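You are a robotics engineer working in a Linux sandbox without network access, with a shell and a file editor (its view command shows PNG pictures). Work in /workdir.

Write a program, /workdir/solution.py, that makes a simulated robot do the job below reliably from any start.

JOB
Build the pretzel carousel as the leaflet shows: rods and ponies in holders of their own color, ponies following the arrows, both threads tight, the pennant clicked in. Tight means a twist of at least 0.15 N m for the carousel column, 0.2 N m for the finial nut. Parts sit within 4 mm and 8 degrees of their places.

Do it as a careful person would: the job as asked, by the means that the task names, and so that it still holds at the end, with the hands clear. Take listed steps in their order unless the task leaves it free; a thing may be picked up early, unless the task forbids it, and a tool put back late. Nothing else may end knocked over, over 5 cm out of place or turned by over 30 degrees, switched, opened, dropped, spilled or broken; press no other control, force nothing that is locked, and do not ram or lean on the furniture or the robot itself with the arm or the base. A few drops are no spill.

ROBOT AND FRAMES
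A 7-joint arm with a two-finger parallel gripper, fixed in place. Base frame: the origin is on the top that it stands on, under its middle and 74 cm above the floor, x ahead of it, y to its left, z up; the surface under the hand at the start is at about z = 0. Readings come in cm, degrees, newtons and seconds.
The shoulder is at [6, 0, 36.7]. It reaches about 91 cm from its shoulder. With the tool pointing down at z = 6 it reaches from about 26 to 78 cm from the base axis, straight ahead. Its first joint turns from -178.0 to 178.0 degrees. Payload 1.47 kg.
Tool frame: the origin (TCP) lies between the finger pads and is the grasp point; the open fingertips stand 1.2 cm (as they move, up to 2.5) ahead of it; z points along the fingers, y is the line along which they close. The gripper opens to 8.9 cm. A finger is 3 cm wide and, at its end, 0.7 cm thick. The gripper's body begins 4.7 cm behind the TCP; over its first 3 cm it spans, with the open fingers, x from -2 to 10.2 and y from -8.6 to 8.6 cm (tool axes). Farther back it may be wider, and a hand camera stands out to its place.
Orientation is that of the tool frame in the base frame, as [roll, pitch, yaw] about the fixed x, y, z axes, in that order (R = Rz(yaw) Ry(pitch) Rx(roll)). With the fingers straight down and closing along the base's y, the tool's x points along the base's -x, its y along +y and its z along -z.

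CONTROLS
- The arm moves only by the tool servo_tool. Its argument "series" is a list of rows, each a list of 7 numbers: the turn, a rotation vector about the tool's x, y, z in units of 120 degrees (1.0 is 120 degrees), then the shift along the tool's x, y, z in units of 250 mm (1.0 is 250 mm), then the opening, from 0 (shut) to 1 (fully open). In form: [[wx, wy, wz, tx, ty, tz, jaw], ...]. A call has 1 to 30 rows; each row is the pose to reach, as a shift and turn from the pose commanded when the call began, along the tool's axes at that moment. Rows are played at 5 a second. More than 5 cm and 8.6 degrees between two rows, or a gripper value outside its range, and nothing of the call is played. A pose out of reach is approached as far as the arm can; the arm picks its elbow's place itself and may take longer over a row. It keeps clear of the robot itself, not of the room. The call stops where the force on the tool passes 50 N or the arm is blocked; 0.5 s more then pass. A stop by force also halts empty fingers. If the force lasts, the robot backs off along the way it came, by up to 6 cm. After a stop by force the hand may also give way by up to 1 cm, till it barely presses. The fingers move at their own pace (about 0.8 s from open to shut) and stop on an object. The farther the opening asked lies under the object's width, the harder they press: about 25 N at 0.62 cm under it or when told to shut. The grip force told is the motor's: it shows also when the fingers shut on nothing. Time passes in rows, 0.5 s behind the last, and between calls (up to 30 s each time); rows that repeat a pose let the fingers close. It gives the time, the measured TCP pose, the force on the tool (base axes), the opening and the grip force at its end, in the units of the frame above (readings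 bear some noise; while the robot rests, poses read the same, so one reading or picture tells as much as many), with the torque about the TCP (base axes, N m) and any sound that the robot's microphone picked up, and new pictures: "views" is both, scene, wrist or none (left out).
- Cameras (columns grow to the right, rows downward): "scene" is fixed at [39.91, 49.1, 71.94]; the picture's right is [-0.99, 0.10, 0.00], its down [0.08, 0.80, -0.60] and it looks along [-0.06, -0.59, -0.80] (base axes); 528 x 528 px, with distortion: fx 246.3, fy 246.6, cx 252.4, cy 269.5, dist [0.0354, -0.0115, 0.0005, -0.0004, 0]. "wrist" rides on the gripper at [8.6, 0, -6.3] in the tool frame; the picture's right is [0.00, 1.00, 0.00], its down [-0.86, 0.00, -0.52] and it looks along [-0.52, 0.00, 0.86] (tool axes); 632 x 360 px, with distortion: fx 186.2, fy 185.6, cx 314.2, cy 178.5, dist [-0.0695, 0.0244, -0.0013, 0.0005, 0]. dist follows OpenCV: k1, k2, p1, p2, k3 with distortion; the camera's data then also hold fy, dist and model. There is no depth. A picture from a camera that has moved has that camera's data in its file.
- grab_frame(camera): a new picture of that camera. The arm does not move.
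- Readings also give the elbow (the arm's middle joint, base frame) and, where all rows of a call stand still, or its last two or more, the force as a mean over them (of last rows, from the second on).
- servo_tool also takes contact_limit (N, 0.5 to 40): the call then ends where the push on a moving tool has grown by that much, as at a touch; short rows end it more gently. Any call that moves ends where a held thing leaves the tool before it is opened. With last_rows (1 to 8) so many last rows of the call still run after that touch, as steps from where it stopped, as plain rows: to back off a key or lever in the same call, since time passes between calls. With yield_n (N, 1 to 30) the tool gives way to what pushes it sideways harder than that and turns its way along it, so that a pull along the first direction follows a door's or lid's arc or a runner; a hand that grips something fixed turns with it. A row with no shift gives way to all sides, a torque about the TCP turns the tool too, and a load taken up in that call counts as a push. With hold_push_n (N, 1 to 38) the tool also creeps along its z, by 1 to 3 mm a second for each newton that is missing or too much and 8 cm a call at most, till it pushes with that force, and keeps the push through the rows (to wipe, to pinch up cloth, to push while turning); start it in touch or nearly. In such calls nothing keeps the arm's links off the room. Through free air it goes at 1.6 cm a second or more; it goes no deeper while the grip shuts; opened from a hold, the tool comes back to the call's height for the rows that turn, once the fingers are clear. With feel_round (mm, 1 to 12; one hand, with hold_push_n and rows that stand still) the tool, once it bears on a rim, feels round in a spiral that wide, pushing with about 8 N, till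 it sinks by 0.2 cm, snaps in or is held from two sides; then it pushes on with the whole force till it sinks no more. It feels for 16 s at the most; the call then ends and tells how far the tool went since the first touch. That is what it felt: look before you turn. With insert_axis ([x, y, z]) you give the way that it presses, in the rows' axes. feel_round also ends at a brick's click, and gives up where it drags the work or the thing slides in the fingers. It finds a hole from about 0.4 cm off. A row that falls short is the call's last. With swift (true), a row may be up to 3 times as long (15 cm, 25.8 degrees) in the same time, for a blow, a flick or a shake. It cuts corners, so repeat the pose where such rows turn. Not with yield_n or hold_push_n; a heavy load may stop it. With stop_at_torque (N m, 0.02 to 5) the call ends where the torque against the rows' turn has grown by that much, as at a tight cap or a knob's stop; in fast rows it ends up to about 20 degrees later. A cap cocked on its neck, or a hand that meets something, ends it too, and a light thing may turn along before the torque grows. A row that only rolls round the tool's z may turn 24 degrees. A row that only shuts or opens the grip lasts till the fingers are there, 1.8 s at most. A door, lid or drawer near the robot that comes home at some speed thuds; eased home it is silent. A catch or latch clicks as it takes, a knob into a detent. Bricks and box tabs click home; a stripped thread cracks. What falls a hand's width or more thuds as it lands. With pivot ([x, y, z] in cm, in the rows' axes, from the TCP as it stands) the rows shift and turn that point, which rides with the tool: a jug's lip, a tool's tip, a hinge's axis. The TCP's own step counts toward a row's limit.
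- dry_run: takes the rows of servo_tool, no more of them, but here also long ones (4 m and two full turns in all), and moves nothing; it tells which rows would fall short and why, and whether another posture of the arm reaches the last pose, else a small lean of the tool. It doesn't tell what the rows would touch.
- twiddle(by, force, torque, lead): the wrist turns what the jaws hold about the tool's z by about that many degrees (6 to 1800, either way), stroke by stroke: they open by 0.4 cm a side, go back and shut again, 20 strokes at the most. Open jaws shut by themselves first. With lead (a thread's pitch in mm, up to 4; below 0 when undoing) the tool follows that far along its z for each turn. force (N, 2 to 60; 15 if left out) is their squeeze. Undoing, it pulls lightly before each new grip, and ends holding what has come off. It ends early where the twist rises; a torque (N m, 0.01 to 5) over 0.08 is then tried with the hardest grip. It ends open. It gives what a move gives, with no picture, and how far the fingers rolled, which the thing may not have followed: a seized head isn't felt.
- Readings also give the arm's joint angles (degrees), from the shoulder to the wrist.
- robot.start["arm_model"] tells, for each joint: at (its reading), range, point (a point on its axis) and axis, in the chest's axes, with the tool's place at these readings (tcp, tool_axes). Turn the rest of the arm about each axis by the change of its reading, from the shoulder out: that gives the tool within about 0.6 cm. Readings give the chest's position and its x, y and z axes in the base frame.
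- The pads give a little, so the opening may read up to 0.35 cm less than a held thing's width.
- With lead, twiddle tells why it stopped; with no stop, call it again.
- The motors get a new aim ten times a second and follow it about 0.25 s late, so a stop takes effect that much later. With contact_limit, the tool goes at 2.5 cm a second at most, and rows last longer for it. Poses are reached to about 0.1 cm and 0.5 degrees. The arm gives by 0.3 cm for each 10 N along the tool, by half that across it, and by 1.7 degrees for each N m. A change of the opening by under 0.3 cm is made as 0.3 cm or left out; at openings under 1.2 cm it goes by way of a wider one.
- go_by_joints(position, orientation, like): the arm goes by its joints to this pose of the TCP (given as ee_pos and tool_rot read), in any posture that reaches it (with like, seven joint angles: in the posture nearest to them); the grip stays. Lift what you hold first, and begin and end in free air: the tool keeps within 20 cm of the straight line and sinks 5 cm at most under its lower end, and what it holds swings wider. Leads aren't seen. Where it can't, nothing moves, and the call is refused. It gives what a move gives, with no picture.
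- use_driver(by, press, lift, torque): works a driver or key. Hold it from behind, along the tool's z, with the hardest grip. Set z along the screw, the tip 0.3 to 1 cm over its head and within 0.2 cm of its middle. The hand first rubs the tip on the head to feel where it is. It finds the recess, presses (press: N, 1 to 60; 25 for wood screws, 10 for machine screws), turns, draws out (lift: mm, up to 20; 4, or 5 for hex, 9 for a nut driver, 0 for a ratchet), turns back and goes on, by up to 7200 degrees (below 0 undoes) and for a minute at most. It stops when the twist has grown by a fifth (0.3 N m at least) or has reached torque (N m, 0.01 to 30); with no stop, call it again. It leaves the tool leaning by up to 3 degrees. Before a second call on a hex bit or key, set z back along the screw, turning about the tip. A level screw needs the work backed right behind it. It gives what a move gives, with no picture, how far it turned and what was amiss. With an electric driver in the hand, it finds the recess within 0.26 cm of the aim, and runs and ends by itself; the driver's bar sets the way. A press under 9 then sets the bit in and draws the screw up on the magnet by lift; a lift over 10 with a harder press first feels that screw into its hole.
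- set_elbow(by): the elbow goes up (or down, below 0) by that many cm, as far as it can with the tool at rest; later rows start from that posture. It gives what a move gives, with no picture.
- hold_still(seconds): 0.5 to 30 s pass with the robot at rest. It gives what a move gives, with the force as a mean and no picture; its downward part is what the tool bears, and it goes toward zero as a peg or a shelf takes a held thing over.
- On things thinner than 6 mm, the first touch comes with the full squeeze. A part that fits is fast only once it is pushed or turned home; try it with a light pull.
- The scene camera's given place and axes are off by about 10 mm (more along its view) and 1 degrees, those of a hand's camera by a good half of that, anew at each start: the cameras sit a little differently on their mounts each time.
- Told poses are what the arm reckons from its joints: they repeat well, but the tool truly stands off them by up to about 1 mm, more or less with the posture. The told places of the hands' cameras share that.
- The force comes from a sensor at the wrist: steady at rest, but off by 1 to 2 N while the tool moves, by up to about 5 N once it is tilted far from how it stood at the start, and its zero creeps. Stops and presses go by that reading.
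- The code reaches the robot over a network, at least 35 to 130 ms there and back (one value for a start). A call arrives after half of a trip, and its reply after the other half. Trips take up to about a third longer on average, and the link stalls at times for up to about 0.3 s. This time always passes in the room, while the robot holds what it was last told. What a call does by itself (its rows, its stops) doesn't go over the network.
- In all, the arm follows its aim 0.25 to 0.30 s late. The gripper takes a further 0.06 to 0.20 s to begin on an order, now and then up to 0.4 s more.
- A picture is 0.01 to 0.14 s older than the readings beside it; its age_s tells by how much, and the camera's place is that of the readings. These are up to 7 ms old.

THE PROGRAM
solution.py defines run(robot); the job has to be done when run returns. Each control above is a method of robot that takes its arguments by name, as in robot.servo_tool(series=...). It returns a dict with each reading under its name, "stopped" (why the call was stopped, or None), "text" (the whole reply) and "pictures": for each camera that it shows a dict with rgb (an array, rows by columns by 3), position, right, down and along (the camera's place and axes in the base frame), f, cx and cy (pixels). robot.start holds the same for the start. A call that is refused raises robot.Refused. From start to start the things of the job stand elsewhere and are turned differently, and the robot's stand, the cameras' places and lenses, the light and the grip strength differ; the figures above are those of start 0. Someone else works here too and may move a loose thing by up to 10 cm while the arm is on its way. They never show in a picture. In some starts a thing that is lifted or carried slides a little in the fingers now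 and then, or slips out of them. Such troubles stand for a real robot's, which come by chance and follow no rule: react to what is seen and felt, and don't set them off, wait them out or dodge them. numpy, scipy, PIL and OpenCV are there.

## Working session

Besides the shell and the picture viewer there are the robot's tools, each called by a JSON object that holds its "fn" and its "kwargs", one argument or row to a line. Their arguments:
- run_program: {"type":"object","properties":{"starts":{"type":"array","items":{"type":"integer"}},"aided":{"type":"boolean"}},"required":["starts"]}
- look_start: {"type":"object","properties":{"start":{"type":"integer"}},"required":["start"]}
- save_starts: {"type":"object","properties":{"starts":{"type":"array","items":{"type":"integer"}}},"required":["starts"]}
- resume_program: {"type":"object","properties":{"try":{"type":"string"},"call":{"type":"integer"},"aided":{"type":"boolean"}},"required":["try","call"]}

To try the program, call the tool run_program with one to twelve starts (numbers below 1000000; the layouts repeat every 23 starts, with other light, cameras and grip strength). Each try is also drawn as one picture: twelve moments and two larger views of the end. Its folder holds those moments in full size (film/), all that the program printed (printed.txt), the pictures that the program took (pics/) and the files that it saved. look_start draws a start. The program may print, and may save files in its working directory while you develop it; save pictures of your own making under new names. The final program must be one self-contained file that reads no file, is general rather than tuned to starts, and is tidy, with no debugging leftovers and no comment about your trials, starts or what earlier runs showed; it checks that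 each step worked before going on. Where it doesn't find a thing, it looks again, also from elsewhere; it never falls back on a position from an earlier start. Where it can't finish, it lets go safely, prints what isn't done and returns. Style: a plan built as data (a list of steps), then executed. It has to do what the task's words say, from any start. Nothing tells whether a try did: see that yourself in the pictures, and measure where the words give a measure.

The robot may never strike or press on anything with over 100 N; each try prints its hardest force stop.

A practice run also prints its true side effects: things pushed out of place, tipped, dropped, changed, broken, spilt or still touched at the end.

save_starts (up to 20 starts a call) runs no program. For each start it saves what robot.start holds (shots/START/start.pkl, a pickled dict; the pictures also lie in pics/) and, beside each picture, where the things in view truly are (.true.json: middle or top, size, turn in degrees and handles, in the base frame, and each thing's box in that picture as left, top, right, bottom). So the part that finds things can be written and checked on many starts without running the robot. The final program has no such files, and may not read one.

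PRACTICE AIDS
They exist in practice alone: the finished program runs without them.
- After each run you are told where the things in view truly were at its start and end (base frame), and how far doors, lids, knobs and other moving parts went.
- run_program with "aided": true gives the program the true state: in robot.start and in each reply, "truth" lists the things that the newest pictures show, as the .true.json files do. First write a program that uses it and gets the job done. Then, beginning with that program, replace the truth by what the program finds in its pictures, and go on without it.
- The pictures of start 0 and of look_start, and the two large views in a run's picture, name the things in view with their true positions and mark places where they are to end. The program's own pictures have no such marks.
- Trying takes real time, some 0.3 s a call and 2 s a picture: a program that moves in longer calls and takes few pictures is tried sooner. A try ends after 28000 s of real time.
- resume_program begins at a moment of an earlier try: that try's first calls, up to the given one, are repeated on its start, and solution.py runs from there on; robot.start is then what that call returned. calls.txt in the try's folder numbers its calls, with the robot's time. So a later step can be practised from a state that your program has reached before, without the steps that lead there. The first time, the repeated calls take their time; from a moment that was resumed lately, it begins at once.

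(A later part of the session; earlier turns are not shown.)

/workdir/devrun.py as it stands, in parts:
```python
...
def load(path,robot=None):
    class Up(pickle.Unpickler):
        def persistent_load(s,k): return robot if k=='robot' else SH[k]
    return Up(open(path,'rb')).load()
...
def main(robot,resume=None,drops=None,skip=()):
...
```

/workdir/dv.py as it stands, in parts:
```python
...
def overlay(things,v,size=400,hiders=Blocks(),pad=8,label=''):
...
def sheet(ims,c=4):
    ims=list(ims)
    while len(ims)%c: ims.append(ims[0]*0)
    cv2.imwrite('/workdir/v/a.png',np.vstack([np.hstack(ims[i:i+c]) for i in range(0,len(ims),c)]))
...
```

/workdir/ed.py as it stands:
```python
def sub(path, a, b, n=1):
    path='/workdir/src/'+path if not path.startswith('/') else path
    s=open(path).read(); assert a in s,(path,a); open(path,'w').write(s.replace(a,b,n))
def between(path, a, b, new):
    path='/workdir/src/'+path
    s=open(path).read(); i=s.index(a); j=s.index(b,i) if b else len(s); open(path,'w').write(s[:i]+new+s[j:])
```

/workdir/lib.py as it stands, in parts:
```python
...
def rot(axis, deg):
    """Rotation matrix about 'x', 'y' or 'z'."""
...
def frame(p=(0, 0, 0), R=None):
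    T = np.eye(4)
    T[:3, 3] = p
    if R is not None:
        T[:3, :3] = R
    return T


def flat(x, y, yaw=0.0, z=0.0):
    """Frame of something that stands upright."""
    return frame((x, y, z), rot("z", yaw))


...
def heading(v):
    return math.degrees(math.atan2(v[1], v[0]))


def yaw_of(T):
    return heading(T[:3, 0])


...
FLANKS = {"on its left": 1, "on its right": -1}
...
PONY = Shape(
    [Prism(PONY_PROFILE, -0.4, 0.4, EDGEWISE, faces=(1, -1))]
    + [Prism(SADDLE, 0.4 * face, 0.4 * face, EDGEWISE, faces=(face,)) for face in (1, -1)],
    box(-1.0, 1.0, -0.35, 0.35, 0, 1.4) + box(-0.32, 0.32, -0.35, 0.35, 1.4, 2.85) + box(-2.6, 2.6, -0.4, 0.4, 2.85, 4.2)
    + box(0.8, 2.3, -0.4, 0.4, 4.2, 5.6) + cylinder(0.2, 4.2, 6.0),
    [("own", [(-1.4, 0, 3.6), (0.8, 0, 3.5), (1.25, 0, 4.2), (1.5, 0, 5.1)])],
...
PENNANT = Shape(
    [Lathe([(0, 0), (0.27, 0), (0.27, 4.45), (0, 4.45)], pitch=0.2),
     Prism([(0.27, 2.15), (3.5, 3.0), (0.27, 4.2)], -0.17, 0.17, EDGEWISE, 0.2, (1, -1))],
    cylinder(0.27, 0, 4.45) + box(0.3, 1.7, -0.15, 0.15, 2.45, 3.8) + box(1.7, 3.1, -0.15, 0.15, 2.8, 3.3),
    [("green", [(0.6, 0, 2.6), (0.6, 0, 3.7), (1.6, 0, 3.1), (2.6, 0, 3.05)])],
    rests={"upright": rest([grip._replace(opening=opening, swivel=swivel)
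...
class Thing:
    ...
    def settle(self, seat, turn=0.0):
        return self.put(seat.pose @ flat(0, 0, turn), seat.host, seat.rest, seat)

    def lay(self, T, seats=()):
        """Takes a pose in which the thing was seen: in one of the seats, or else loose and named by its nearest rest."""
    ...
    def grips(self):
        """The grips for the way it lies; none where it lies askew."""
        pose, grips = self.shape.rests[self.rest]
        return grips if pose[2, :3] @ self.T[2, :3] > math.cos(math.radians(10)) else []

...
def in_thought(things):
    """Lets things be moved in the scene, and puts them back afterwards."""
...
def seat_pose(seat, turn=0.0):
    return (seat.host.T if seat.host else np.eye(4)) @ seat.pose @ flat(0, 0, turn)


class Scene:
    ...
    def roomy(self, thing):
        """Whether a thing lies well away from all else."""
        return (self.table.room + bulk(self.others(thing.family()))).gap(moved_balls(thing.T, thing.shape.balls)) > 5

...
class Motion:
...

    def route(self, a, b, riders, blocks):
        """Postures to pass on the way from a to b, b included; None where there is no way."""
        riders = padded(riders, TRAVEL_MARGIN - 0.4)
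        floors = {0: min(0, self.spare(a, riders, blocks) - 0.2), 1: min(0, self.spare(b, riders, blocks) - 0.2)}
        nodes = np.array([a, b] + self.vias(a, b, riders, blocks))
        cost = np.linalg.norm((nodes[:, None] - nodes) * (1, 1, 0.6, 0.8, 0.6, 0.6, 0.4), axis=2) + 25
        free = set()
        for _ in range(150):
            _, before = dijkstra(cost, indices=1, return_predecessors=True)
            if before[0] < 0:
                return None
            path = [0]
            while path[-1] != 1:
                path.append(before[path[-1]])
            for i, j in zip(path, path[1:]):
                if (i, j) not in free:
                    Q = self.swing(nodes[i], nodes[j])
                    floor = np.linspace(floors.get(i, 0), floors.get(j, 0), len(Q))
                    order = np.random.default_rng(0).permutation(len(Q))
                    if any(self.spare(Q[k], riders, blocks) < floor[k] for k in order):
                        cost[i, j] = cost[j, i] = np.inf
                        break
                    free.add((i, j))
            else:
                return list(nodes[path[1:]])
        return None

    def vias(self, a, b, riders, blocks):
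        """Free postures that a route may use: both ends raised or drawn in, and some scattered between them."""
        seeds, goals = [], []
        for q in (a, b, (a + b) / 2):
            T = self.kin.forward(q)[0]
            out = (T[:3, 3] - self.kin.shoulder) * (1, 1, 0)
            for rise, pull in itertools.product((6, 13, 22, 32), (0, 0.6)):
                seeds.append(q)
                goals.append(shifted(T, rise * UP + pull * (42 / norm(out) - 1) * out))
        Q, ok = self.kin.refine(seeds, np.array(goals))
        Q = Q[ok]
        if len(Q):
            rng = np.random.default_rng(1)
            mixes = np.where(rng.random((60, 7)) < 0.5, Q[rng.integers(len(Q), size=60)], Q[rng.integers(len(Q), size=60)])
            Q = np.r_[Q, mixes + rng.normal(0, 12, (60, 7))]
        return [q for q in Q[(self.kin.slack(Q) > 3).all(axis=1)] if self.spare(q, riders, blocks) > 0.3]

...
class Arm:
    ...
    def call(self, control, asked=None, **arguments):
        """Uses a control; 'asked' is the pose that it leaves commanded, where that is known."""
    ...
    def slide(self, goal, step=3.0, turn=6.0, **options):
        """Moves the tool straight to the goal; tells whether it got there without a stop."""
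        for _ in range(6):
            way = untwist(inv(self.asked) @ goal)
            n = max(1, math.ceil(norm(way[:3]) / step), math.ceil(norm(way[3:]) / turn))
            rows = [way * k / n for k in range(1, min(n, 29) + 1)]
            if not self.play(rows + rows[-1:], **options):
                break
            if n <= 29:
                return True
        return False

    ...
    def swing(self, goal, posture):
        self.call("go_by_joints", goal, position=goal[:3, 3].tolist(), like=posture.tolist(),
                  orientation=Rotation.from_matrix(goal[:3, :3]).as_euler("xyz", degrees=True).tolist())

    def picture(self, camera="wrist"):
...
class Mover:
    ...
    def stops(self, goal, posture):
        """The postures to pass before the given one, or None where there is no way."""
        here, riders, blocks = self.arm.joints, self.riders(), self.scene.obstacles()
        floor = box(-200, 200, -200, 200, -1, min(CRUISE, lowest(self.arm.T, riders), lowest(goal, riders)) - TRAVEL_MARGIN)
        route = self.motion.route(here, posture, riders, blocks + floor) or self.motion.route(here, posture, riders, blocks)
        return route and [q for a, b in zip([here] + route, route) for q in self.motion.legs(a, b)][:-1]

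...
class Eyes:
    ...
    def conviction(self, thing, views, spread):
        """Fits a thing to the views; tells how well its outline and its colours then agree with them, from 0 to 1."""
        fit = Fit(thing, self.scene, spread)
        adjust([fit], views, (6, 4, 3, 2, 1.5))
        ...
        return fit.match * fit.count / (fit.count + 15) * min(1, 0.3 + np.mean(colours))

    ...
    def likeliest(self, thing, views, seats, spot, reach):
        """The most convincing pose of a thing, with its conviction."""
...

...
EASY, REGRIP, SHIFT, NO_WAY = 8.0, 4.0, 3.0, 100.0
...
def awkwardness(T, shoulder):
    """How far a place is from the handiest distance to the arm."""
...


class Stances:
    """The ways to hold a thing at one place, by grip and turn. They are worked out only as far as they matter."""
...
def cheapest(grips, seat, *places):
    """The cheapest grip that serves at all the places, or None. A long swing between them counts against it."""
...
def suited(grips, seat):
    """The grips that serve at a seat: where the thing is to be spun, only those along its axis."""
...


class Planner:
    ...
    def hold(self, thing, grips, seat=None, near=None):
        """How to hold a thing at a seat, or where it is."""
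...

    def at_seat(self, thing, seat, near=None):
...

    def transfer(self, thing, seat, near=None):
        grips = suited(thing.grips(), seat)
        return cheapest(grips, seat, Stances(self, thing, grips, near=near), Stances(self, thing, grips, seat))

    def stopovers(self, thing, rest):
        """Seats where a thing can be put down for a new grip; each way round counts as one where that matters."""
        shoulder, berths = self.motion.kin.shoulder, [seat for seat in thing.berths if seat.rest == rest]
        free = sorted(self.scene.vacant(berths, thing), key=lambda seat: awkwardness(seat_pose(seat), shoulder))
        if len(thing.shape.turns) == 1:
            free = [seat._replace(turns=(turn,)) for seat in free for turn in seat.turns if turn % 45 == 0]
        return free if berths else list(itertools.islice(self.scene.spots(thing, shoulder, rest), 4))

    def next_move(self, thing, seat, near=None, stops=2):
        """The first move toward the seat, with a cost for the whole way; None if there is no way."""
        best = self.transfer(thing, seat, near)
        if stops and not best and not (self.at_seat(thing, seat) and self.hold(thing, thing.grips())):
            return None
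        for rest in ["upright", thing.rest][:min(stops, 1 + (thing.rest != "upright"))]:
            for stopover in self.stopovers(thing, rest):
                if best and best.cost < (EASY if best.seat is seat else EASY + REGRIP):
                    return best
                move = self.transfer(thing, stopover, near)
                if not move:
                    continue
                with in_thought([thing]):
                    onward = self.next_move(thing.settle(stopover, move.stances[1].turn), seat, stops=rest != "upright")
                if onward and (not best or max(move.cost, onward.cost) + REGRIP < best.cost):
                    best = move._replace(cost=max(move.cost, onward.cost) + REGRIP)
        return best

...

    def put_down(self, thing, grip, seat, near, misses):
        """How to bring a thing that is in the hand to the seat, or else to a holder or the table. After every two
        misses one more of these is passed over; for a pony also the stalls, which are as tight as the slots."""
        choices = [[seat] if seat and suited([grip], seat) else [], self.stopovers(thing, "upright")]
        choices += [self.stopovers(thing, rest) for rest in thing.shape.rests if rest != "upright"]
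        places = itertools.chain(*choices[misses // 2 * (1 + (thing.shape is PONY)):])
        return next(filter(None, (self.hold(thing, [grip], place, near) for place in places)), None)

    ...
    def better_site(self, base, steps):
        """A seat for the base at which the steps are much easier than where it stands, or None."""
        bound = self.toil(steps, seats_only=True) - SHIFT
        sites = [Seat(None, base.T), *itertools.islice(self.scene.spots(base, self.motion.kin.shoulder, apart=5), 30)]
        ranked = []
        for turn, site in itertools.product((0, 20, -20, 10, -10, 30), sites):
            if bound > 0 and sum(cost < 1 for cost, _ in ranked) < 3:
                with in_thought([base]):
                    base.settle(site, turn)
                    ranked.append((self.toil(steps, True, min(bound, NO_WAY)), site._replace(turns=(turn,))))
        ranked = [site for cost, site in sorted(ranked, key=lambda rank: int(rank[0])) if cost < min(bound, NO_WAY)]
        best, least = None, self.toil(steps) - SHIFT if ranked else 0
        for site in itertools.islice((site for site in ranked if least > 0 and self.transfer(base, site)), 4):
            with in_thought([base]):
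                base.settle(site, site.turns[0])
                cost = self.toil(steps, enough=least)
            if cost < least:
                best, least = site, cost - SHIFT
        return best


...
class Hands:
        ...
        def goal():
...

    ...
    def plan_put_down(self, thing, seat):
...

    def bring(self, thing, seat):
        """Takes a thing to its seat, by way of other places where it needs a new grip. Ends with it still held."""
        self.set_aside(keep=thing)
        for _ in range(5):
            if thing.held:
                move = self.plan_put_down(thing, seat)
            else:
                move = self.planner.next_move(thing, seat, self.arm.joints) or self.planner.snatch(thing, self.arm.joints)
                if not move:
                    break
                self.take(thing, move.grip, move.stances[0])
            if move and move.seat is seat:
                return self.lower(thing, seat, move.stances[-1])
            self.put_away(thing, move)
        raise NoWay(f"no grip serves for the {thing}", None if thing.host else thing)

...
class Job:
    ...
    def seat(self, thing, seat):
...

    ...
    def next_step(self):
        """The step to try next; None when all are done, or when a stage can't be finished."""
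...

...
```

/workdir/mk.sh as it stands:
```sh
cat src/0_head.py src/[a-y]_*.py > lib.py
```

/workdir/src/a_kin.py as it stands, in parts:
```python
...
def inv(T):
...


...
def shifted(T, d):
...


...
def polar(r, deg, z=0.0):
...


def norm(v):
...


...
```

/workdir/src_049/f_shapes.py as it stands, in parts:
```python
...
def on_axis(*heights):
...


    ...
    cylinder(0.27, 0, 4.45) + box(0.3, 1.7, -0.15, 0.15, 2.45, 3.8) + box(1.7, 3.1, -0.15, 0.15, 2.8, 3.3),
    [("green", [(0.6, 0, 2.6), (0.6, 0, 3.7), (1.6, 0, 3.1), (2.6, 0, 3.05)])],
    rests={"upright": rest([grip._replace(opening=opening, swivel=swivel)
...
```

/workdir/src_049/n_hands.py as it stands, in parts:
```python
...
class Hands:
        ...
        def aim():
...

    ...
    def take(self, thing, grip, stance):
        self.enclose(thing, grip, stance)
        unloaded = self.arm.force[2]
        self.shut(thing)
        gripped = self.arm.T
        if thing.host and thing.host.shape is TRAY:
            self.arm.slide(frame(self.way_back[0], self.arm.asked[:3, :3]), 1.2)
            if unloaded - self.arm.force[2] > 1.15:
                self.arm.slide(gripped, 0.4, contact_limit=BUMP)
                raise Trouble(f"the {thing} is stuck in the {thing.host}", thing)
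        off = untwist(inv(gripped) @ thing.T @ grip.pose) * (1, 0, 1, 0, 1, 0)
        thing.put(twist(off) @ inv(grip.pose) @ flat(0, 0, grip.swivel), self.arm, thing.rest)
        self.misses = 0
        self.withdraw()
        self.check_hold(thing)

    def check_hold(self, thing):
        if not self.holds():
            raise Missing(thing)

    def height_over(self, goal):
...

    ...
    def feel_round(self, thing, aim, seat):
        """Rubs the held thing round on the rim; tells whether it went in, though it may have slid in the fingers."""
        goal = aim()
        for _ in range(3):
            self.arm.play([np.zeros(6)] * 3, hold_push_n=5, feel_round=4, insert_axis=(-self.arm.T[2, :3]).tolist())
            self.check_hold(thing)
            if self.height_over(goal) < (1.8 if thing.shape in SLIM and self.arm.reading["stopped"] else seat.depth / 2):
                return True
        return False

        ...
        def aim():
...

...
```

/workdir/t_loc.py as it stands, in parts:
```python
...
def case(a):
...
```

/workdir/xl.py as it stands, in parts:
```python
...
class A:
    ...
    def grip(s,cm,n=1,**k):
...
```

```bash
cd /workdir && python3 - <<'E'
from ed import sub
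sub('i_motion.py','''    def route(self, a, b, riders, blocks):
        """Postures to pass on the way from a to b, b included; None where there is no way."""''','''    def route(self, a, b, riders, blocks, escapes=0):
        """Postures to pass on the way from a to b, b included; None where there is no way."""''')
sub('i_motion.py','self.vias(a, b, riders, blocks))','self.vias(a, b, riders, blocks, escapes))')
sub('i_motion.py','for _ in range(150):','for _ in range(150 + 3 * escapes):')
sub('i_motion.py','''    def vias(self, a, b, riders, blocks):
        """Free postures that a route may use: both ends raised or drawn in, and some scattered between them."""
        seeds, goals = [], []''','''    def vias(self, a, b, riders, blocks, escapes):
        """Free postures that a route may use: both ends raised or drawn in, some scattered between them,
        and so many escapes scattered round each end."""
        seeds, goals, rng = [], [], np.random.default_rng(1)''')
sub('i_motion.py','''            rng = np.random.default_rng(1)
''','')
sub('i_motion.py','''        return [q for q in Q[(self''','''        Q = np.r_[Q, np.repeat([a, b], escapes, axis=0) + rng.normal(0, 18, (2 * escapes, 7))]
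        return [q for q in Q[(self''')
sub('k_mover.py','''        route = self.motion.route(here, posture, riders, blocks + floor) or self.motion.route(here, posture, riders, blocks)
''','''        routes = (self.motion.route(here, posture, riders, *terms) for terms in ((blocks + floor, 0), (blocks, 0), (blocks, 150)))
        route = next(filter(None, routes), None)
''')
E
sh mk.sh; cat > t_x.py <<'E'
import sys; sys.path.insert(0,'/workdir')
import devrun,glob,time
from lib import *
j=devrun.load('runs/047_start1034/job0284.pkl'); st=j.next_step(); m=j.motion; mv=j.hands.mover
m.caution=1; j.planner.failed=[]; j.hands.misses=0
move=j.hands.plan_put_down(st.thing,st.seat); s=move.stances[-1]; t=time.time()
print(np.round(mv.stops(s.path[2],s.posture)),time.time()-t)
for f in sorted(glob.glob('runs/047_start1025/job*.pkl')):
    j=devrun.load(f); st=j.next_step()
    if st.thing.shape is PONY: break
P=j.planner; th=st.thing
for name in FLANKS:
    T=flat(75.5,4.4,-106)@PONY.rests[name].pose@frame((0,0,-3)); th.lay(T); t=time.time()
    mvv=P.next_move(th,st.seat); print(name,th.rest,th.seat,mvv and mvv.cost,bool(P.at_seat(th,st.seat)),bool(P.hold(th,th.grips())),j.scene.roomy(th),time.time()-t)
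    print([bool(P.transfer(th,s)) for s in P.stopovers(th,th.rest)])
E
python3 t_x.py; sed -n 1,60p src/l_eyes.py
```

```text
[[-13. -12.  -3. 143. -48.  29. -26.]
 [ 27. -31.  -4. 155. -85. -14. -38.]] 7.504896402359009
on its left on its left None 10.935276893319084 True True True 4.385419607162476
[True, True, True, True, True, True, True, True, True, True]
on its right on its right None None True True True 35.57611656188965
[True, True, True, True, True, True, True, True, True, True]
# ---------------------------------------------------------------- looking and finding

ON_THE_TABLE = (1, 1, 0, 0, 0, 5)
NEARLY_KNOWN = (0.4, 0.4, 0.1, 0, 0, 2)
IN_A_HOLDER = (0.25, 0.25, 0.05, 0.2, 0.2, 1.5)
IN_A_ROUND_HOLDER = (0.25, 0.25, 0.05, 0.2, 0.2, 10)
LEANING = (0.2, 0.2, 0.1, 3, 3, 3)
SPINNING = (0.1, 0.1, 0.05, 0, 0, 4)
ANY_WAY = (0.6, 0.6, 0.6, 15, 15, 15)
SLIDING = (0, 0, 0.3, 0, 0, 0)
SLIDING_AND_ROCKING = (0.02, 0.15, 0.3, 4, 0.5, 0)
SLIDING_AND_ROLLING = (0.15, 0.15, 0.4, 4, 5, 0)

# How a thing may have moved in the fingers, the likeliest first: drop, pitch, roll, the spread of the fit and a handicap.
SLIPS = dict.fromkeys((BASE, GUIDE, CANOPY, NUT), [(drop, 0, 0, SLIDING, 0.1 * bool(drop)) for drop in (0, 0.5, 1, -0.5)])
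SLIPS[PONY] = [(drop, pitch, 0, SLIDING_AND_ROCKING, 0.1 * bool(drop or pitch))
               for drop, pitch in itertools.product((0, 0.5, -0.6), (0, 6, 12, 18))]
SLIPS[PONY] += [(drop, pitch, roll, SLIDING_AND_ROLLING, 0.18)
                for roll, drop, pitch in itertools.product((0, 12, -12, 25, -25, 38, -38), (0, 0.6, -0.9), (0, 10))]
WIDE_SEARCH = (9, 7, 4, 2.5, 1.5)

# Rounds of a search: the sides to look from (none: all over the table), the distance and the lean of the camera,
# how many of the earlier views are kept, how far the search reaches and how convincing its result has to be.
SEARCH_ROUNDS = [((-120, 0, 120), 28, -5, 0, 20, 0.7), ((-60, 60, 180), 21, -15, 3, 30, 0.55),
                 ((), 38, 0, 0, 200, 0.7), ((-135, -45, 45, 135), 22, -15, 0, 15, 0.45)]
PONY_HEAD = [(1.3, 0, 4.9), (1.6, 0, 5.3), (2.0, 0, 5.0), (1.0, 0, 4.8)]
ARROW_BARBS = [(0.2, -0.32, 0), (0.2, 0.32, 0), (0.35, -0.25, 0), (0.35, 0.25, 0)]


class Eyes:
    """Takes pictures with the hand's camera and keeps the scene in step with them."""

    def __init__(self, mover):
        self.mover, self.arm, self.motion, self.scene = mover, mover.arm, mover.motion, mover.scene
        self.mount = np.eye(4)

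    def look(self):
        return View(self.arm.picture(), self.mount, hand_blocks(self.arm.width).moved(self.arm.T), bulk(self.arm.guests))

    def views_of(self, target, distance, side=None, lean=-31):
        """A picture of a point from a free place near the wished one, in a list that is empty where there is none."""
        load = bulk(self.arm.guests).moved(inv(self.arm.T))
        aims = [CAMERA_PLACE + distance * (CAMERA_LOOK + (0, aside, 0)) / math.hypot(1, aside) for aside in (0, 0.9, -0.9)]
        aims = aims[1:] if load.hides(CAMERA_PLACE, np.array(aims[:1]), 0.2)[0] else aims[:1]
        choices = list(itertools.product(range(0, 360, 20), (-60, -45, -31, -15, 0, 15), aims))
        goals = [hand_pose(target, s, t) @ frame(-aim) for s, t, aim in choices]
        options = [(0.5 * strain + abs(t - lean) / 15 + norm(q - self.arm.joints) / 80
                    + (0 if side is None else abs(wrap(s - side)) / 15), goal, q)
                   for (s, t, _), goal, postures in zip(choices, goals, self.motion.postures(goals))
                   for strain, q in postures]
        hiders = STAND + bulk(thing for thing in self.scene.others() if thing.shape is LEAFLET)
        places = ((goal, q) for _, goal, q in sorted(options, key=first)
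                  if not hiders.hides(apply(goal, CAMERA_PLACE), target[None])[0])
        return [self.look()] if self.mover.go_to_any(places) else []

    def survey(self, columns, rows, distance):
        """Pictures that together cover the table."""
        shoulder = self.motion.kin.shoulder * (1, 1, 0)
        spots = [apply(self.scene.table.T, (x, y, 0)) - shoulder for x in columns for y in rows]
        spots = [shoulder + d * np.clip(norm(d), 28, 68) / norm(d) for d in spots]
```

```bash
cd /workdir && cat > t_x.py <<'E'
import sys; sys.path.insert(0,'/workdir')
import devrun,glob,time
from lib import *
for f in sorted(glob.glob('runs/047_start1025/job*.pkl')):
    j=devrun.load(f); st=j.next_step()
    if st.skill=='look_over': break
st=[s for s in j.plan if s.thing.shape is PONY][0]; P=j.planner; th=st.thing
for c in (1,.5):
  j.motion.caution=c
  for name in FLANKS:
    T=flat(75.5,4.4,-106)@PONY.rests[name].pose@frame((0,0,-3)); th.lay(T); t=time.time()
    mvv=P.next_move(th,st.seat); print(c,name,mvv and mvv.cost,time.time()-t)
    if mvv: continue
    for s in P.stopovers(th,name)[:4]:
        th.settle(s); print(bool(P.hold(th,th.grips())),[(bool(P.transfer(th,u)),bool(P.hold(th,th.grips(),u))) for u in P.stopovers(th,'upright')[:6]])
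    for u in P.stopovers(th,'upright')[:6]:
        th.settle(u,u.turns[0]); print(bool(P.transfer(th,st.seat)),end=' ')
E
python3 t_x.py; python3 - <<'E'
import re
L=open('/workdir/runs/046_start1025/calls.txt').read().split('\n'); print(len(L),L[-40:-1:3])
E
```

```text
1 on its left 10.935276893319088 5.777422904968262
1 on its right None 104.47576069831848
True [(False, False), (True, True), (False, False), (True, True), (False, False), (True, True)]
True [(False, False), (True, True), (False, False), (True, True), (False, False), (True, True)]
True [(False, False), (True, True), (False, False), (True, True), (False, False), (True, True)]
True [(False, False), (True, True), (False, False), (True, True), (False, False), (True, True)]
True False True False True False 0.5 on its left 10.935276893319088 5.775475740432739
0.5 on its right None 112.29731583595276
True [(False, False), (True, True), (False, False), (True, True), (False, False), (True, True)]
True [(False, False), (True, True), (False, False), (True, True), (False, False), (True, True)]
True [(False, False), (True, True), (False, False), (True, True), (False, False), (True, True)]
True [(False, False), (True, True), (False, False), (True, True), (False, False), (True, True)]
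True False True False True False 547 ['508 1170.2 s go_by_joints', '511 1205.7 s grab_frame', '514 1212.3 s go_by_joints', '517 1247.9 s grab_frame', '520 1254.6 s go_by_joints', '523 1290.1 s grab_frame', '526 1296.8 s go_by_joints', '529 1332.3 s grab_frame', '532 1339.0 s go_by_joints', '535 1374.5 s grab_frame', '538 1381.1 s go_by_joints', '541 1416.8 s grab_frame', '544 1423.5 s go_by_joints']
```

View /workdir/runs/046_start1025/film.png

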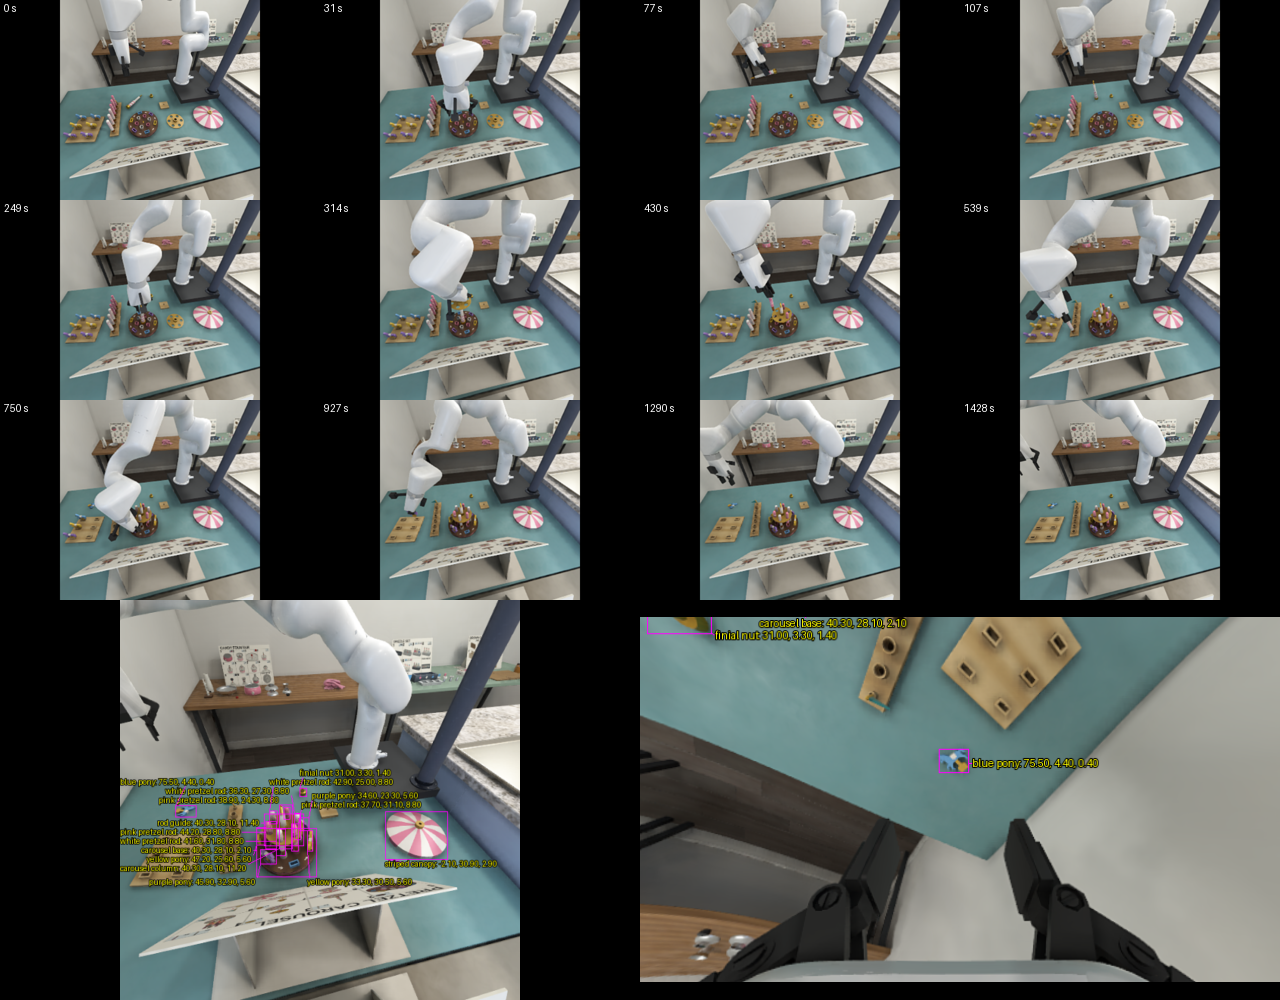

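```bash
cd /workdir && python3 - <<'E'
from ed import sub
s=open('src/m_plan.py').read()
a=s.index('    def transfer(self'); b=s.index('    def stopovers(self')
s=s[:a]+'''    def transfer(self, thing, seat, known, near=None):
        """How to take a thing straight to a seat. 'known' keeps the stances at both places for later calls."""
        grips, places = suited(thing.grips(), seat), []
        for place, T, joints in ((None, thing.T, near), (seat, seat_pose(seat, seat.turns[0]), None)):
            key = (thing.rest, len(grips), place is None, T.tobytes())
            known[key] = known.get(key) or Stances(self, thing, grips, place, joints)
            places.append(known[key])
        return cheapest(grips, seat, *places)

'''+s[b:]
a=s.index('    def next_move(self'); b=s.index('    def put_down(self')
s=s[:a]+'''    def next_move(self, thing, seat, near=None):
        """The first move toward the seat, with a cost for the whole way; None if there is no way.
        On that way a thing may be stood up, and be put down elsewhere once as it lies and once as it stands."""
        known = {}

        def search(joints, may_shift):
            best = self.transfer(thing, seat, known, joints)
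            for rest in ["upright"] * (thing.rest != "upright") + [thing.rest] * may_shift:
                stands_up = rest != thing.rest
                for stopover in self.stopovers(thing, rest):
                    if best and best.cost < (EASY if best.seat is seat else EASY + REGRIP):
                        return best
                    move = self.transfer(thing, stopover, known, joints)
                    if not move or (best and move.cost + REGRIP >= best.cost):
                        continue
                    with in_thought([thing]):
                        thing.settle(stopover, move.stances[1].turn)
                        onward = search(None, stands_up)
                    if onward and (not best or onward.cost + REGRIP < best.cost):
                        best = move._replace(cost=max(move.cost, onward.cost) + REGRIP)
            return best

        hopeful = self.transfer(thing, seat, known, near) or (self.at_seat(thing, seat) and self.hold(thing, thing.grips()))
        return search(near, True) if hopeful else None

    def snatch(self, thing, near):
        """How to pick a loose thing up roughly where it lies askew, hemmed in or at a bad distance; the move has no seat."""
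        handy = self.scene.roomy(thing) and awkwardness(thing.T, self.motion.kin.shoulder) < 18
        if thing.host or (thing.grips() and (len(thing.shape.rests) == 1 or handy)):
            return None
        return self.hold(thing, [grip for grip in thing.shape.rough if (thing.T @ grip.pose)[2, 2] < -0.3], near=near)

'''+s[b:]
s=s.replace("self.transfer(base, site))","self.transfer(base, site, {}))")
open('src/m_plan.py','w').write(s)
sub('n_hands.py','''        for _ in range(5):
            if thing.held:''','''        for _ in range(6):
            if thing.held:''')
sub('j_arm.py','''        self.call("go_by_joints", goal, position=goal[:3, 3].tolist(), like=posture.tolist(),
                  orientation=Rotation.from_matrix(goal[:3, :3]).as_euler("xyz", degrees=True).tolist())
''','''        yaw = yaw_of(goal)
        R = rot("z", -yaw) @ goal[:3, :3]
        orientation = [heading((R[1, 1], -R[1, 2])), heading((R[0, 0], -R[2, 0])), yaw]
        self.call("go_by_joints", goal, position=goal[:3, 3].tolist(), orientation=orientation, like=posture.tolist())
''')
E
sh mk.sh; sed -n 1,58p src/a_kin.py | grep -A3 "def heading\|def yaw_of"; sed -i 's/    if mvv: continue/    continue/' t_x.py; python3 t_x.py; python3 - <<'E'
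from lib import *
e=0
for R in list(Rotation.random(300).as_matrix())+[rot('z',30)@rot('y',90)@rot('x',20),rot('z',-130)@rot('y',-90)@rot('x',120)]:
    g=frame(R=R); yaw=yaw_of(g); Q=rot('z',-yaw)@R; o=[heading((Q[1,1],-Q[1,2])),heading((Q[0,0],-Q[2,0])),yaw]
    e=max(e,np.abs(Rotation.from_euler('xyz',o,degrees=True).as_matrix()-R).max())
print(e,[type(x) for x in o])
E
cat t_edge.py; cat t_loc2.py | head -20; ls runs/047_start1031/loc*
```

```text
def heading(v):
    return math.degrees(math.atan2(v[1], v[0]))


def yaw_of(T):
    return heading(T[:3, 0])


1 on its left 10.935276893319088 3.685377836227417
1 on its right 14.935276893319088 6.545735836029053
0.5 on its left 10.935276893319088 3.807197332382202
0.5 on its right 14.935276893319088 6.5742552280426025
7.216449660063518e-16 [<class 'float'>, <class 'float'>, <class 'float'>]
import sys,glob,time; sys.path.insert(0,'/workdir')
import devrun
from lib import *
seen=set(); part=int(sys.argv[1])
for d in sorted(glob.glob('runs/04[12]_start*'),key=lambda d:int(d.split('start')[1])%23):
    lay=int(d.split('start')[1])%23
    if lay in seen or lay%2!=part: continue
    seen.add(lay)
    j=devrun.load(sorted(glob.glob(d+'/job*.pkl'))[0]); k=j.kit; tb=j.scene.table; t0=time.time()
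    j.motion.caution=1.3; site=j.planner.better_site(k.base,[s for s in j.plan if s.seat]); j.motion.caution=1.0
    b0=tb.inset(k.base.T[:3,3])
    if site: k.base.settle(site,site.turns[0])
    t1=time.time()
    m=j.planner.next_move(k.column,j.plan[1].seat,j.arm.joints)
    toil=j.planner.toil([s for s in j.plan if s.seat])
    if m:
        a,b=m.stances; r=j.motion.route(a.posture,b.posture,hand_balls(2.2,moved_balls(inv(m.grip.pose),COLUMN.balls)),j.scene.obstacles([k.column]))
        Q=np.concatenate([j.motion.swing(p,q) for p,q in zip([a.posture]+r,r)]) if r else np.array([a.posture]); P=j.motion.kin.forward(Q)[:,:3,3]
    print(lay,'half',tb.half.round(0),'base %.0f'%b0,'-> %.0f %s'%(tb.inset(k.base.T[:3,3]),k.base.T[:2,3].round(0)) if site else '','| column %.0f'%tb.inset(k.column.T[:3,3]),
      m and ('direct' if m.seat.host else 'stop %.0f'%tb.inset(m.seat.pose[:3,3]))+' cost %.1f way min %.0f zmax %.0f'%(m.cost,tb.inset(P).min(),P[:,2].max()),'toil %.1f'%toil,'%.0fs'%(t1-t0),flush=True)
from t_loc import *
from t_job import why
ims=[]
for a in sys.argv[1:]:
    eyes,t,seats,spot,reach,V=case(a); t0=time.time()
    c,T=eyes.likeliest(t,V,seats,spot,reach); t.lay(T,seats); print(a,'conv %.2f'%c,apply(T,(0,0,3)),t.rest,'%.0fs'%(time.time()-t0))
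    ims+=[overlay([t],v,300,pad=30) for v in V[:4]]
    pl=Planner(eyes.motion,eyes.scene)
    for c in (1,.5):
        eyes.motion.caution=c; m=pl.snatch(t,eyes.arm.joints); print('  caution',c,m and (float(round(m.cost,1)),float(m.grip.width),float(m.grip.opening)))
        if m: break
    if not m:
        S=Stances(pl,t,[g for g in t.shape.rough if (t.T@g.pose)[2,2]<-.3]); rows=[]
        for k,(g,T) in enumerate(S.ways):
            tool=T@g.pose; rows.append((bool(S.postures[k]),S.blocks.gap(moved_balls(tool,np.r_[finger_balls(g.opening),finger_balls(g.width)])),S.blocks.gap(moved_balls(tool,palm_balls(g.opening))),t.blocks().gap(moved_balls(tool,hand_balls(g.opening)))))
        R=np.array(rows); ok=R[:,0]>0
        print('   ',len(R),'ik',ok.sum(),'best fing/palm/own',R[ok][np.argsort(-np.minimum(R[ok,1],R[ok,2]))[:3],1:].round(2).tolist())
sheet(ims,4)
runs/047_start1031/loc0054.pkl
runs/047_start1031/loc0111.pkl
runs/047_start1031/loc0428.pkl
runs/047_start1031/loc0435.pkl
runs/047_start1031/loc0540.pkl
runs/047_start1031/loc0557.pkl
runs/047_start1031/loc0569.pkl
runs/047_start1031/loc0587.pkl
runs/047_start1031/loc0603.pkl
runs/047_start1031/loc0622.pkl
runs/047_start1031/loc0641.pkl
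runs/047_start1031/loc0649.pkl
runs/047_start1031/loc0667.pkl
runs/047_start1031/loc0677.pkl
runs/047_start1031/loc0694.pkl
runs/047_start1031/loc0710.pkl
```

```bash
cd /workdir && cat t_loc.py | head -12; cat > t_y.py <<'E'
from t_loc import *
eyes,t,seats,spot,reach,V=case('047:1031:540'); t0=time.time(); seat=seats[0]; R=[]
for turn,lean in itertools.product(range(0,360,30),(0,-25,25)):
    T=seat_pose(seat,turn)@frame((0,0,.3*bool(lean)),rot('y',lean)); c=eyes.conviction(t.put(T),V,(0.3,0.3,0.3,10,10,10)); R.append((c,turn,lean,t.T))
print(time.time()-t0); R.sort(key=lambda r:-r[0])
for c,turn,lean,T in R[:4]:
    D=inv(seat_pose(seat))@T; print(round(c,2),turn,lean,D[:3,3].round(2),np.degrees(np.arccos(D[2,2])).round())
t.put(R[0][3]); ims=[overlay([t],v,300,pad=12) for v in V[:3]]
eyes,t,seats,spot,reach,V=case('047:1031:557'); c,T=eyes.likeliest(t,V,seats,spot,reach); t.put(T); print(c,T[:3,3]); ims+=[overlay([t],v,300,pad=12) for v in V[:3]]
sheet(ims,6)
E
python3 t_y.py; grep -n "def is_teal" -A42 src/c_view.py | head -70
```

```text
import sys; sys.path.insert(0,'/workdir')
import devrun, os
from dv import *
def case(a):
    r,st,n=a.split(':'); d=rdir(r,st)[0]
    eyes,t,seats,spot,reach,nums=devrun.load(d+'/loc%04d.pkl'%int(n))
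    return eyes,t,seats,spot,reach,[pview(d+'/p%03d.pkl'%k,eyes.mount) for k in nums]
def crop(v,p,h=60,size=300,label=''):
    m=v.project(np.array([p]))[0]; k=size/2/h; M=np.array([[k,0,size/2-k*m[0]],[0,k,size/2-k*m[1]]])
    im=cv2.warpAffine(v.rgb.astype(np.uint8)[:,:,::-1],M,(size,size),flags=cv2.INTER_CUBIC); cv2.putText(im,label,(3,14),0,.5,(0,255,255)); return im
if __name__=='__main__':
    p=[float(x) for x in sys.argv[1].split(',')]; ims=[]
2.4147753715515137
0.2 30 -25 [-0.19  0.03 -0.29] 16.0
0.18 210 -25 [0.09 0.32 0.04] 22.0
0.17 0 0 [0.01 0.   0.07] 6.0
0.16 240 -25 [ 0.34  0.19 -0.12] 20.0
0.2909090952439742 [35.06 44.47  8.44]
40:def is_teal(tone):
41-    return (tone[..., 0] > 0.06) & (tone[..., 0] < 0.25) & (tone[..., 1] > 0) & (tone[..., 1] < 0.3)
42-
43-
44-class View:
45-    """One picture with its camera, and the blocks of the gripper and its load that stand in it."""
46-
47-    def __init__(self, picture, mount=np.eye(4), gripper=Blocks(), load=Blocks(), teal_before=(0.13, 0.11, 4.85)):
48-        self.rgb = np.asarray(picture["rgb"])
49-        u, _, vt = np.linalg.svd(np.array([picture["right"], picture["down"], picture["along"]], float).T)
50-        self.told = frame(picture["position"], u @ vt)
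51-        self.T = self.told @ mount
52-        self.focal = np.array([picture["f"], picture.get("fy", picture["f"])], float)
53-        self.centre = np.array([picture["cx"], picture["cy"]], float)
54-        self.dist = np.array(picture.get("dist", np.zeros(5)), float)
55-        self.gripper, self.hand = gripper, gripper + load
56-        self.smooth = cv2.GaussianBlur(np.float32(self.rgb), (0, 0), 0.6)
57-        tone = tones(self.smooth)
58-        teal = is_teal(tone)
59-        self.teal = np.median(tone[teal], axis=0) if teal.mean() > 0.05 else teal_before
60-        self.tone = (tone - self.teal).astype(np.float32)
61-
62-    @property
63-    def eye(self):
64-        return self.T[:3, 3]
65-
66-    @functools.cached_property
67-    def colours(self):
68-        return {colour: np.uint8(255 * likeness) for colour, likeness in likenesses(self.tone).items()}
69-
70-    def likeness(self, colour):
71-        return self.colours[colour] / np.float32(255)
72-
73-    def project(self, P, T=None):
74-        """Pixels of the points; far outside the picture for what lies behind or beside the camera."""
75-        q = apply(inv(self.T if T is None else T), P)
76-        depth = np.maximum(q[..., 2], 1e-3)
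77-        x, y = np.clip(q[..., 0] / depth, -2.4, 2.4), np.clip(q[..., 1] / depth, -1.6, 1.6)
78-        k1, k2, p1, p2, k3 = self.dist[:5]
79-        r2 = x * x + y * y
80-        gain = 1 + r2 * (k1 + r2 * (k2 + r2 * k3))
81-        uv = np.stack([x * gain + 2 * p1 * x * y + p2 * (r2 + 2 * x * x),
82-                       y * gain + p1 * (r2 + 2 * y * y) + 2 * p2 * x * y], axis=-1) * self.focal + self.centre
```

View /workdir/v/a.png

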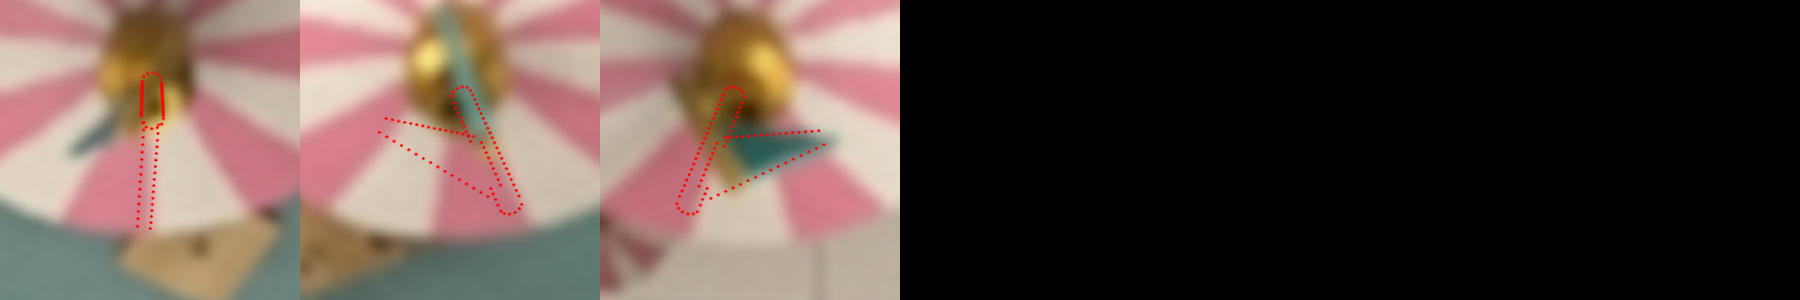

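```bash
cd /workdir && python3 - <<'E'
from ed import sub
sub('n_hands.py','''        """Rubs the held thing round on the rim; tells whether it went in, though it may have slid in the fingers."""
        goal = aim()
''','''        """Rubs the held thing round on the rim; tells whether it went in, though it may have slid in the fingers.
        Where the pennant drops off the outside of its narrow rim, its foot stood farther to that side than it seemed."""
        goal, start = aim(), self.arm.T
''')
sub('n_hands.py','''            self.check_hold(thing)
            if self.height_over(goal) < (1.8 if''','''            self.check_hold(thing)
            went = (self.arm.T - start)[:3, 3]
            if thing.shape is PENNANT and -went[2] > seat.depth + 0.25 and norm(went[:2]) > 0.25:
                thing.local = inv(self.arm.T) @ shifted(thing.T, polar(0.4, heading(went)))
                return False
            if self.height_over(goal) < (1.8 if''')
E
sh mk.sh; grep -A3 "def polar" src/a_kin.py; grep -H "locate pennant" runs/0[34]*/log.txt | grep -v 047_ | cut -c6-90; sed -n 14,38p src/c_view.py; grep -A12 "^def agreement" src/*.py | cut -d- -f2-
```

```text
def polar(r, deg, z=0.0):
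    return np.array([r * math.cos(math.radians(deg)), r * math.sin(math.radians(deg)), z])


           "blue": ((-0.11, 0.04), (-0.07, 0.2), -9, 9),
           "purple": ((-0.3, -0.08), (-0.48, -0.04), -9, 9),
           "green": ((0.12, 0.03), (0.45, 0.35), -9, 9),
           "dark": ((-0.13, -0.1), (-0.15, -0.15), -9, -0.7)}
MIXED = {"candy": ROD_COLOURS, "paint": PONY_COLOURS + ("brass",), "baked": ("brown", "wood")}


def likenesses(tone):
    """From 0 to 1 for each named colour: how well tones, taken relative to the table's, agree with it."""
    apart = {}
    for colour, (a, b, darkest, lightest) in COLOURS.items():
        d, stretch = tone[..., :2] - np.float32(a), np.float32(b) - np.float32(a)
        d -= np.clip(d @ stretch / (stretch @ stretch), 0, 1)[..., None] * stretch
        beyond = np.maximum(0, np.maximum(darkest - tone[..., 2], tone[..., 2] - lightest))
        apart[colour] = (d[..., 0] ** 2 + d[..., 1] ** 2) / 0.045 ** 2 + (beyond / 0.12) ** 2
    nearest = np.min(list(apart.values()), axis=0)
    likeness = {colour: np.exp(0.44 * nearest - 0.5 * d) for colour, d in apart.items()}
    return likeness | {name: np.max([likeness[c] for c in colours], axis=0) for name, colours in MIXED.items()}


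def tones(rgb):
    """Greenness, blueness and lightness, as logarithms."""
    r, g, b = np.moveaxis(np.log(rgb + 4), -1, 0)
    return np.stack([g - (r + b) / 2, (b - r) / 2, (r + g + b) / 3], axis=-1)

src/h_search.py:def agreement(colour, P, views, hiders):
    """Mean likeness of points to a colour; the less the views show of them, the nearer to a half."""
    likeness = likenesses(tones_at(P, views, hiders))[colour]
    return (likeness.sum() + 0.25) / (len(likeness) + 0.5)


def clear_of(hiders, view):
    """A picture that is 1 where the view shows neither the hand nor the hiders."""
    rows, columns = view.rgb.shape[:2]
    rays = view.rays(grid(np.arange(2, columns, 4), np.arange(2, rows, 4))[..., :2])
    ends = view.eye + rays * (view.eye[2] / np.maximum(-rays[:, 2:], 0.2))
    hidden = (view.hand + hiders).hides(view.eye, ends, 0.4).reshape(-1, len(range(2, rows, 4))).T
    return cv2.resize(1 - hidden.astype(np.float32), (columns, rows))
```

```bash
cd /workdir && python3 - <<'E'
from ed import sub
sub('f_shapes.py','''    [("green", [(0.6, 0, 2.6), (0.6, 0, 3.7), (1.6, 0, 3.1), (2.6, 0, 3.05)])],''','''    [("green", [(0.6, 0, 2.6), (0.6, 0, 3.7), (1.6, 0, 3.1), (2.6, 0, 3.05)]), ("brass", on_axis(0.5, 1.3, 2.1, 3.6))],''')
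E
sh mk.sh; cat sol_drop.py; cat > solution.py <<'E'
import sys; sys.path.insert(0,'/workdir')
import devrun
def run(robot): devrun.main(robot,drops={'pennant':1.0},skip=('rod','pony','look_over','make_room_round','rod guide'))
E
sed -n 28,131p src/h_search.py
```

```text
import sys; sys.path.insert(0,'/workdir')
import devrun
def run(robot): devrun.main(robot,drops={'pony':.8},skip=('canopy','finial nut','pennant'))
def agreement(colour, P, views, hiders):
    """Mean likeness of points to a colour; the less the views show of them, the nearer to a half."""
    likeness = likenesses(tones_at(P, views, hiders))[colour]
    return (likeness.sum() + 0.25) / (len(likeness) + 0.5)


def clear_of(hiders, view):
    """A picture that is 1 where the view shows neither the hand nor the hiders."""
    rows, columns = view.rgb.shape[:2]
    rays = view.rays(grid(np.arange(2, columns, 4), np.arange(2, rows, 4))[..., :2])
    ends = view.eye + rays * (view.eye[2] / np.maximum(-rays[:, 2:], 0.2))
    hidden = (view.hand + hiders).hides(view.eye, ends, 0.4).reshape(-1, len(range(2, rows, 4))).T
    return cv2.resize(1 - hidden.astype(np.float32), (columns, rows))


def tumbled_poses(thing, views, others, places):
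    """Poses, any way up and at any of the places, that bring the thing's coloured points onto their colours.
    Other things may hide it, and those of its own colour must not be taken for it."""
    alike, rng = bulk(other for other in others if other.colour == thing.colour), np.random.default_rng(0)
    masks = [(clear_of(alike, view), 0.25 * (1 - clear_of(STAND + bulk(others), view))) for view in views]
    middle = np.concatenate([P for _, P in thing.shape.body]).mean(axis=0)
    groups = [(P - middle, [np.maximum(shown * view.likeness(colour), doubt) for view, (shown, doubt) in zip(views, masks)])
              for (colour, _), (_, P) in zip(thing.painted(thing.shape.body), thing.shape.body)]

    def agreeing(P, pictures):
        pixels = (view.project(P) for view in views)
        seen = [np.where(view.inside(uv), sample(picture, uv), 0.25).mean(axis=-1)
                for view, picture, uv in zip(views, pictures, pixels)]
        return np.log(0.1 + np.array(seen)).mean(axis=0)

    def score(p, turns):
        spread = [p[:, None] + P @ turns.as_matrix().transpose(0, 2, 1) for P, _ in groups]
        return sum(len(P[0]) * (agreeing(P, pictures) + np.minimum(0, P[..., 2].min(axis=1)))
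                   for P, (_, pictures) in zip(spread, groups))

    seeds = places[np.argsort(-agreeing(places[:, None], groups[0][1]))[:60]]
    p, turns = rng.choice(seeds, 12000) + rng.normal(0, 0.7, (12000, 3)), Rotation.from_quat(rng.normal(size=(12000, 4)))
    best = np.argsort(-score(p, turns))[:120]
    for scale in (0.5, 0.35, 0.25, 0.15, 0.1):
        best = np.repeat(best, 30)
        jolt = rng.normal(0, scale, (len(best), 6)) * (np.arange(len(best)) % 30 > 0)[:, None]
        p, turns = p[best] + jolt[:, :3], Rotation.from_rotvec(0.5 * jolt[:, 3:]) * turns[best]
        scores = score(p, turns)
        best = np.arange(0, len(p), 30) + scores.reshape(-1, 30).argmax(axis=1)
    poses, body = [], np.concatenate([P for _, P in thing.shape.body])
    for k in best[np.argsort(-scores[best])]:
        T = frame(p[k], turns[int(k)].as_matrix()) @ frame(-middle)
        if all(np.abs(apply(T, body) - apply(other, body)).max() > 1 for other in poses):
            poses.append(T)
    return poses[:10]


class Chart:
    """What several views show over the table, as layers of colour at any height."""

    def __init__(self, table, views, hiders):
        self.table, self.views = table, views
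        self.places = apply(table.T, grid(*(np.arange(-h, h, CELL) for h in table.half)))
        self.layers = {("inside", 0): np.pad(np.ones(self.places.shape[:2], np.float32), BORDER)}
        self.clear = [clear_of(hiders, view) for view in views]

    def layer(self, colour, z):
        if (colour, z) not in self.layers:
            total, weight = 0.02, 0.1
            for view, clear in zip(self.views, self.clear):
                uv = view.project(self.places + z * UP)
                shown = view.inside(uv) * sample(clear, uv)
                total, weight = total + shown * sample(view.likeness(colour), uv), weight + shown
            self.layers[colour, z] = np.pad((total / weight).astype(np.float32), BORDER, constant_values=0.2)
        return self.layers[colour, z]

    def scores(self, spots, yaw):
        """How well the spots, turned by yaw, fit with their origin at each place on the table."""
        rows, columns = self.places.shape[:2]
        score = 1.0
        for colour, P, floor in spots:
            total = np.zeros((rows, columns), np.float32)
            for (i, j, _), z in zip(np.round(P @ rot("z", yaw).T / CELL).astype(int) + BORDER, np.round(P[:, 2] * 2) / 2):
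                total += self.layer(colour, z)[i:i + rows, j:j + columns]
            score = score * (floor + (1.03 - floor) * total / len(P))
        return score ** (1 / len(spots))

    def search(self, thing, rest, taken, near=(0, 0, 0), reach=np.inf):
        """The best (score, pose) for a thing that lies that way off the taken blocks, and any rival turned about."""
        before, thing.local = thing.local, thing.shape.rests[rest].pose
        spots, blocks = [(colour, P, 0.03) for colour, P in colour_spots(thing.family())], thing.blocks()
        thing.local = before
        around = grid(np.arange(-23, 23, 0.4), np.arange(-23, 23, 0.4)).reshape(-1, 3)
        around = around[np.abs(np.minimum(blocks.nearest(around + 0.4 * UP), blocks.nearest(around + 1.2 * UP)) - 1.2) < 0.2]
        spots.append(("table", around[np.argsort(np.arctan2(around[:, 1], around[:, 0]))][::max(1, len(around) // 28)], 0.28))
        allowed = taken.nearest(self.places.reshape(-1, 3) + 0.8 * UP).reshape(self.places.shape[:2]) > 0.3
        allowed &= np.linalg.norm((self.places - near)[..., :2], axis=-1) < reach
        period = 360 if rest != "upright" or thing.marks or thing.guests else 360 / len(thing.shape.turns)
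        count = math.ceil(math.radians(period) * max(np.abs(P[:, :2]).max() for _, P, _ in spots) / 0.8)
        found = []
        for yaw in np.arange(count) * period / count:
            score = self.scores(spots, yaw) * allowed
            k = np.unravel_index(np.argmax(score), score.shape)
            found.append((score[k], flat(*self.places[k][:2], yaw_of(self.table.T) + yaw) @ thing.shape.rests[rest].pose))
        found.sort(key=first, reverse=True)
        rivals = [result for result in found if result[0] > 0.75 * found[0][0] and turn_between(result[1], found[0][1]) > 100]
        return found[:1] + rivals[:1]
```

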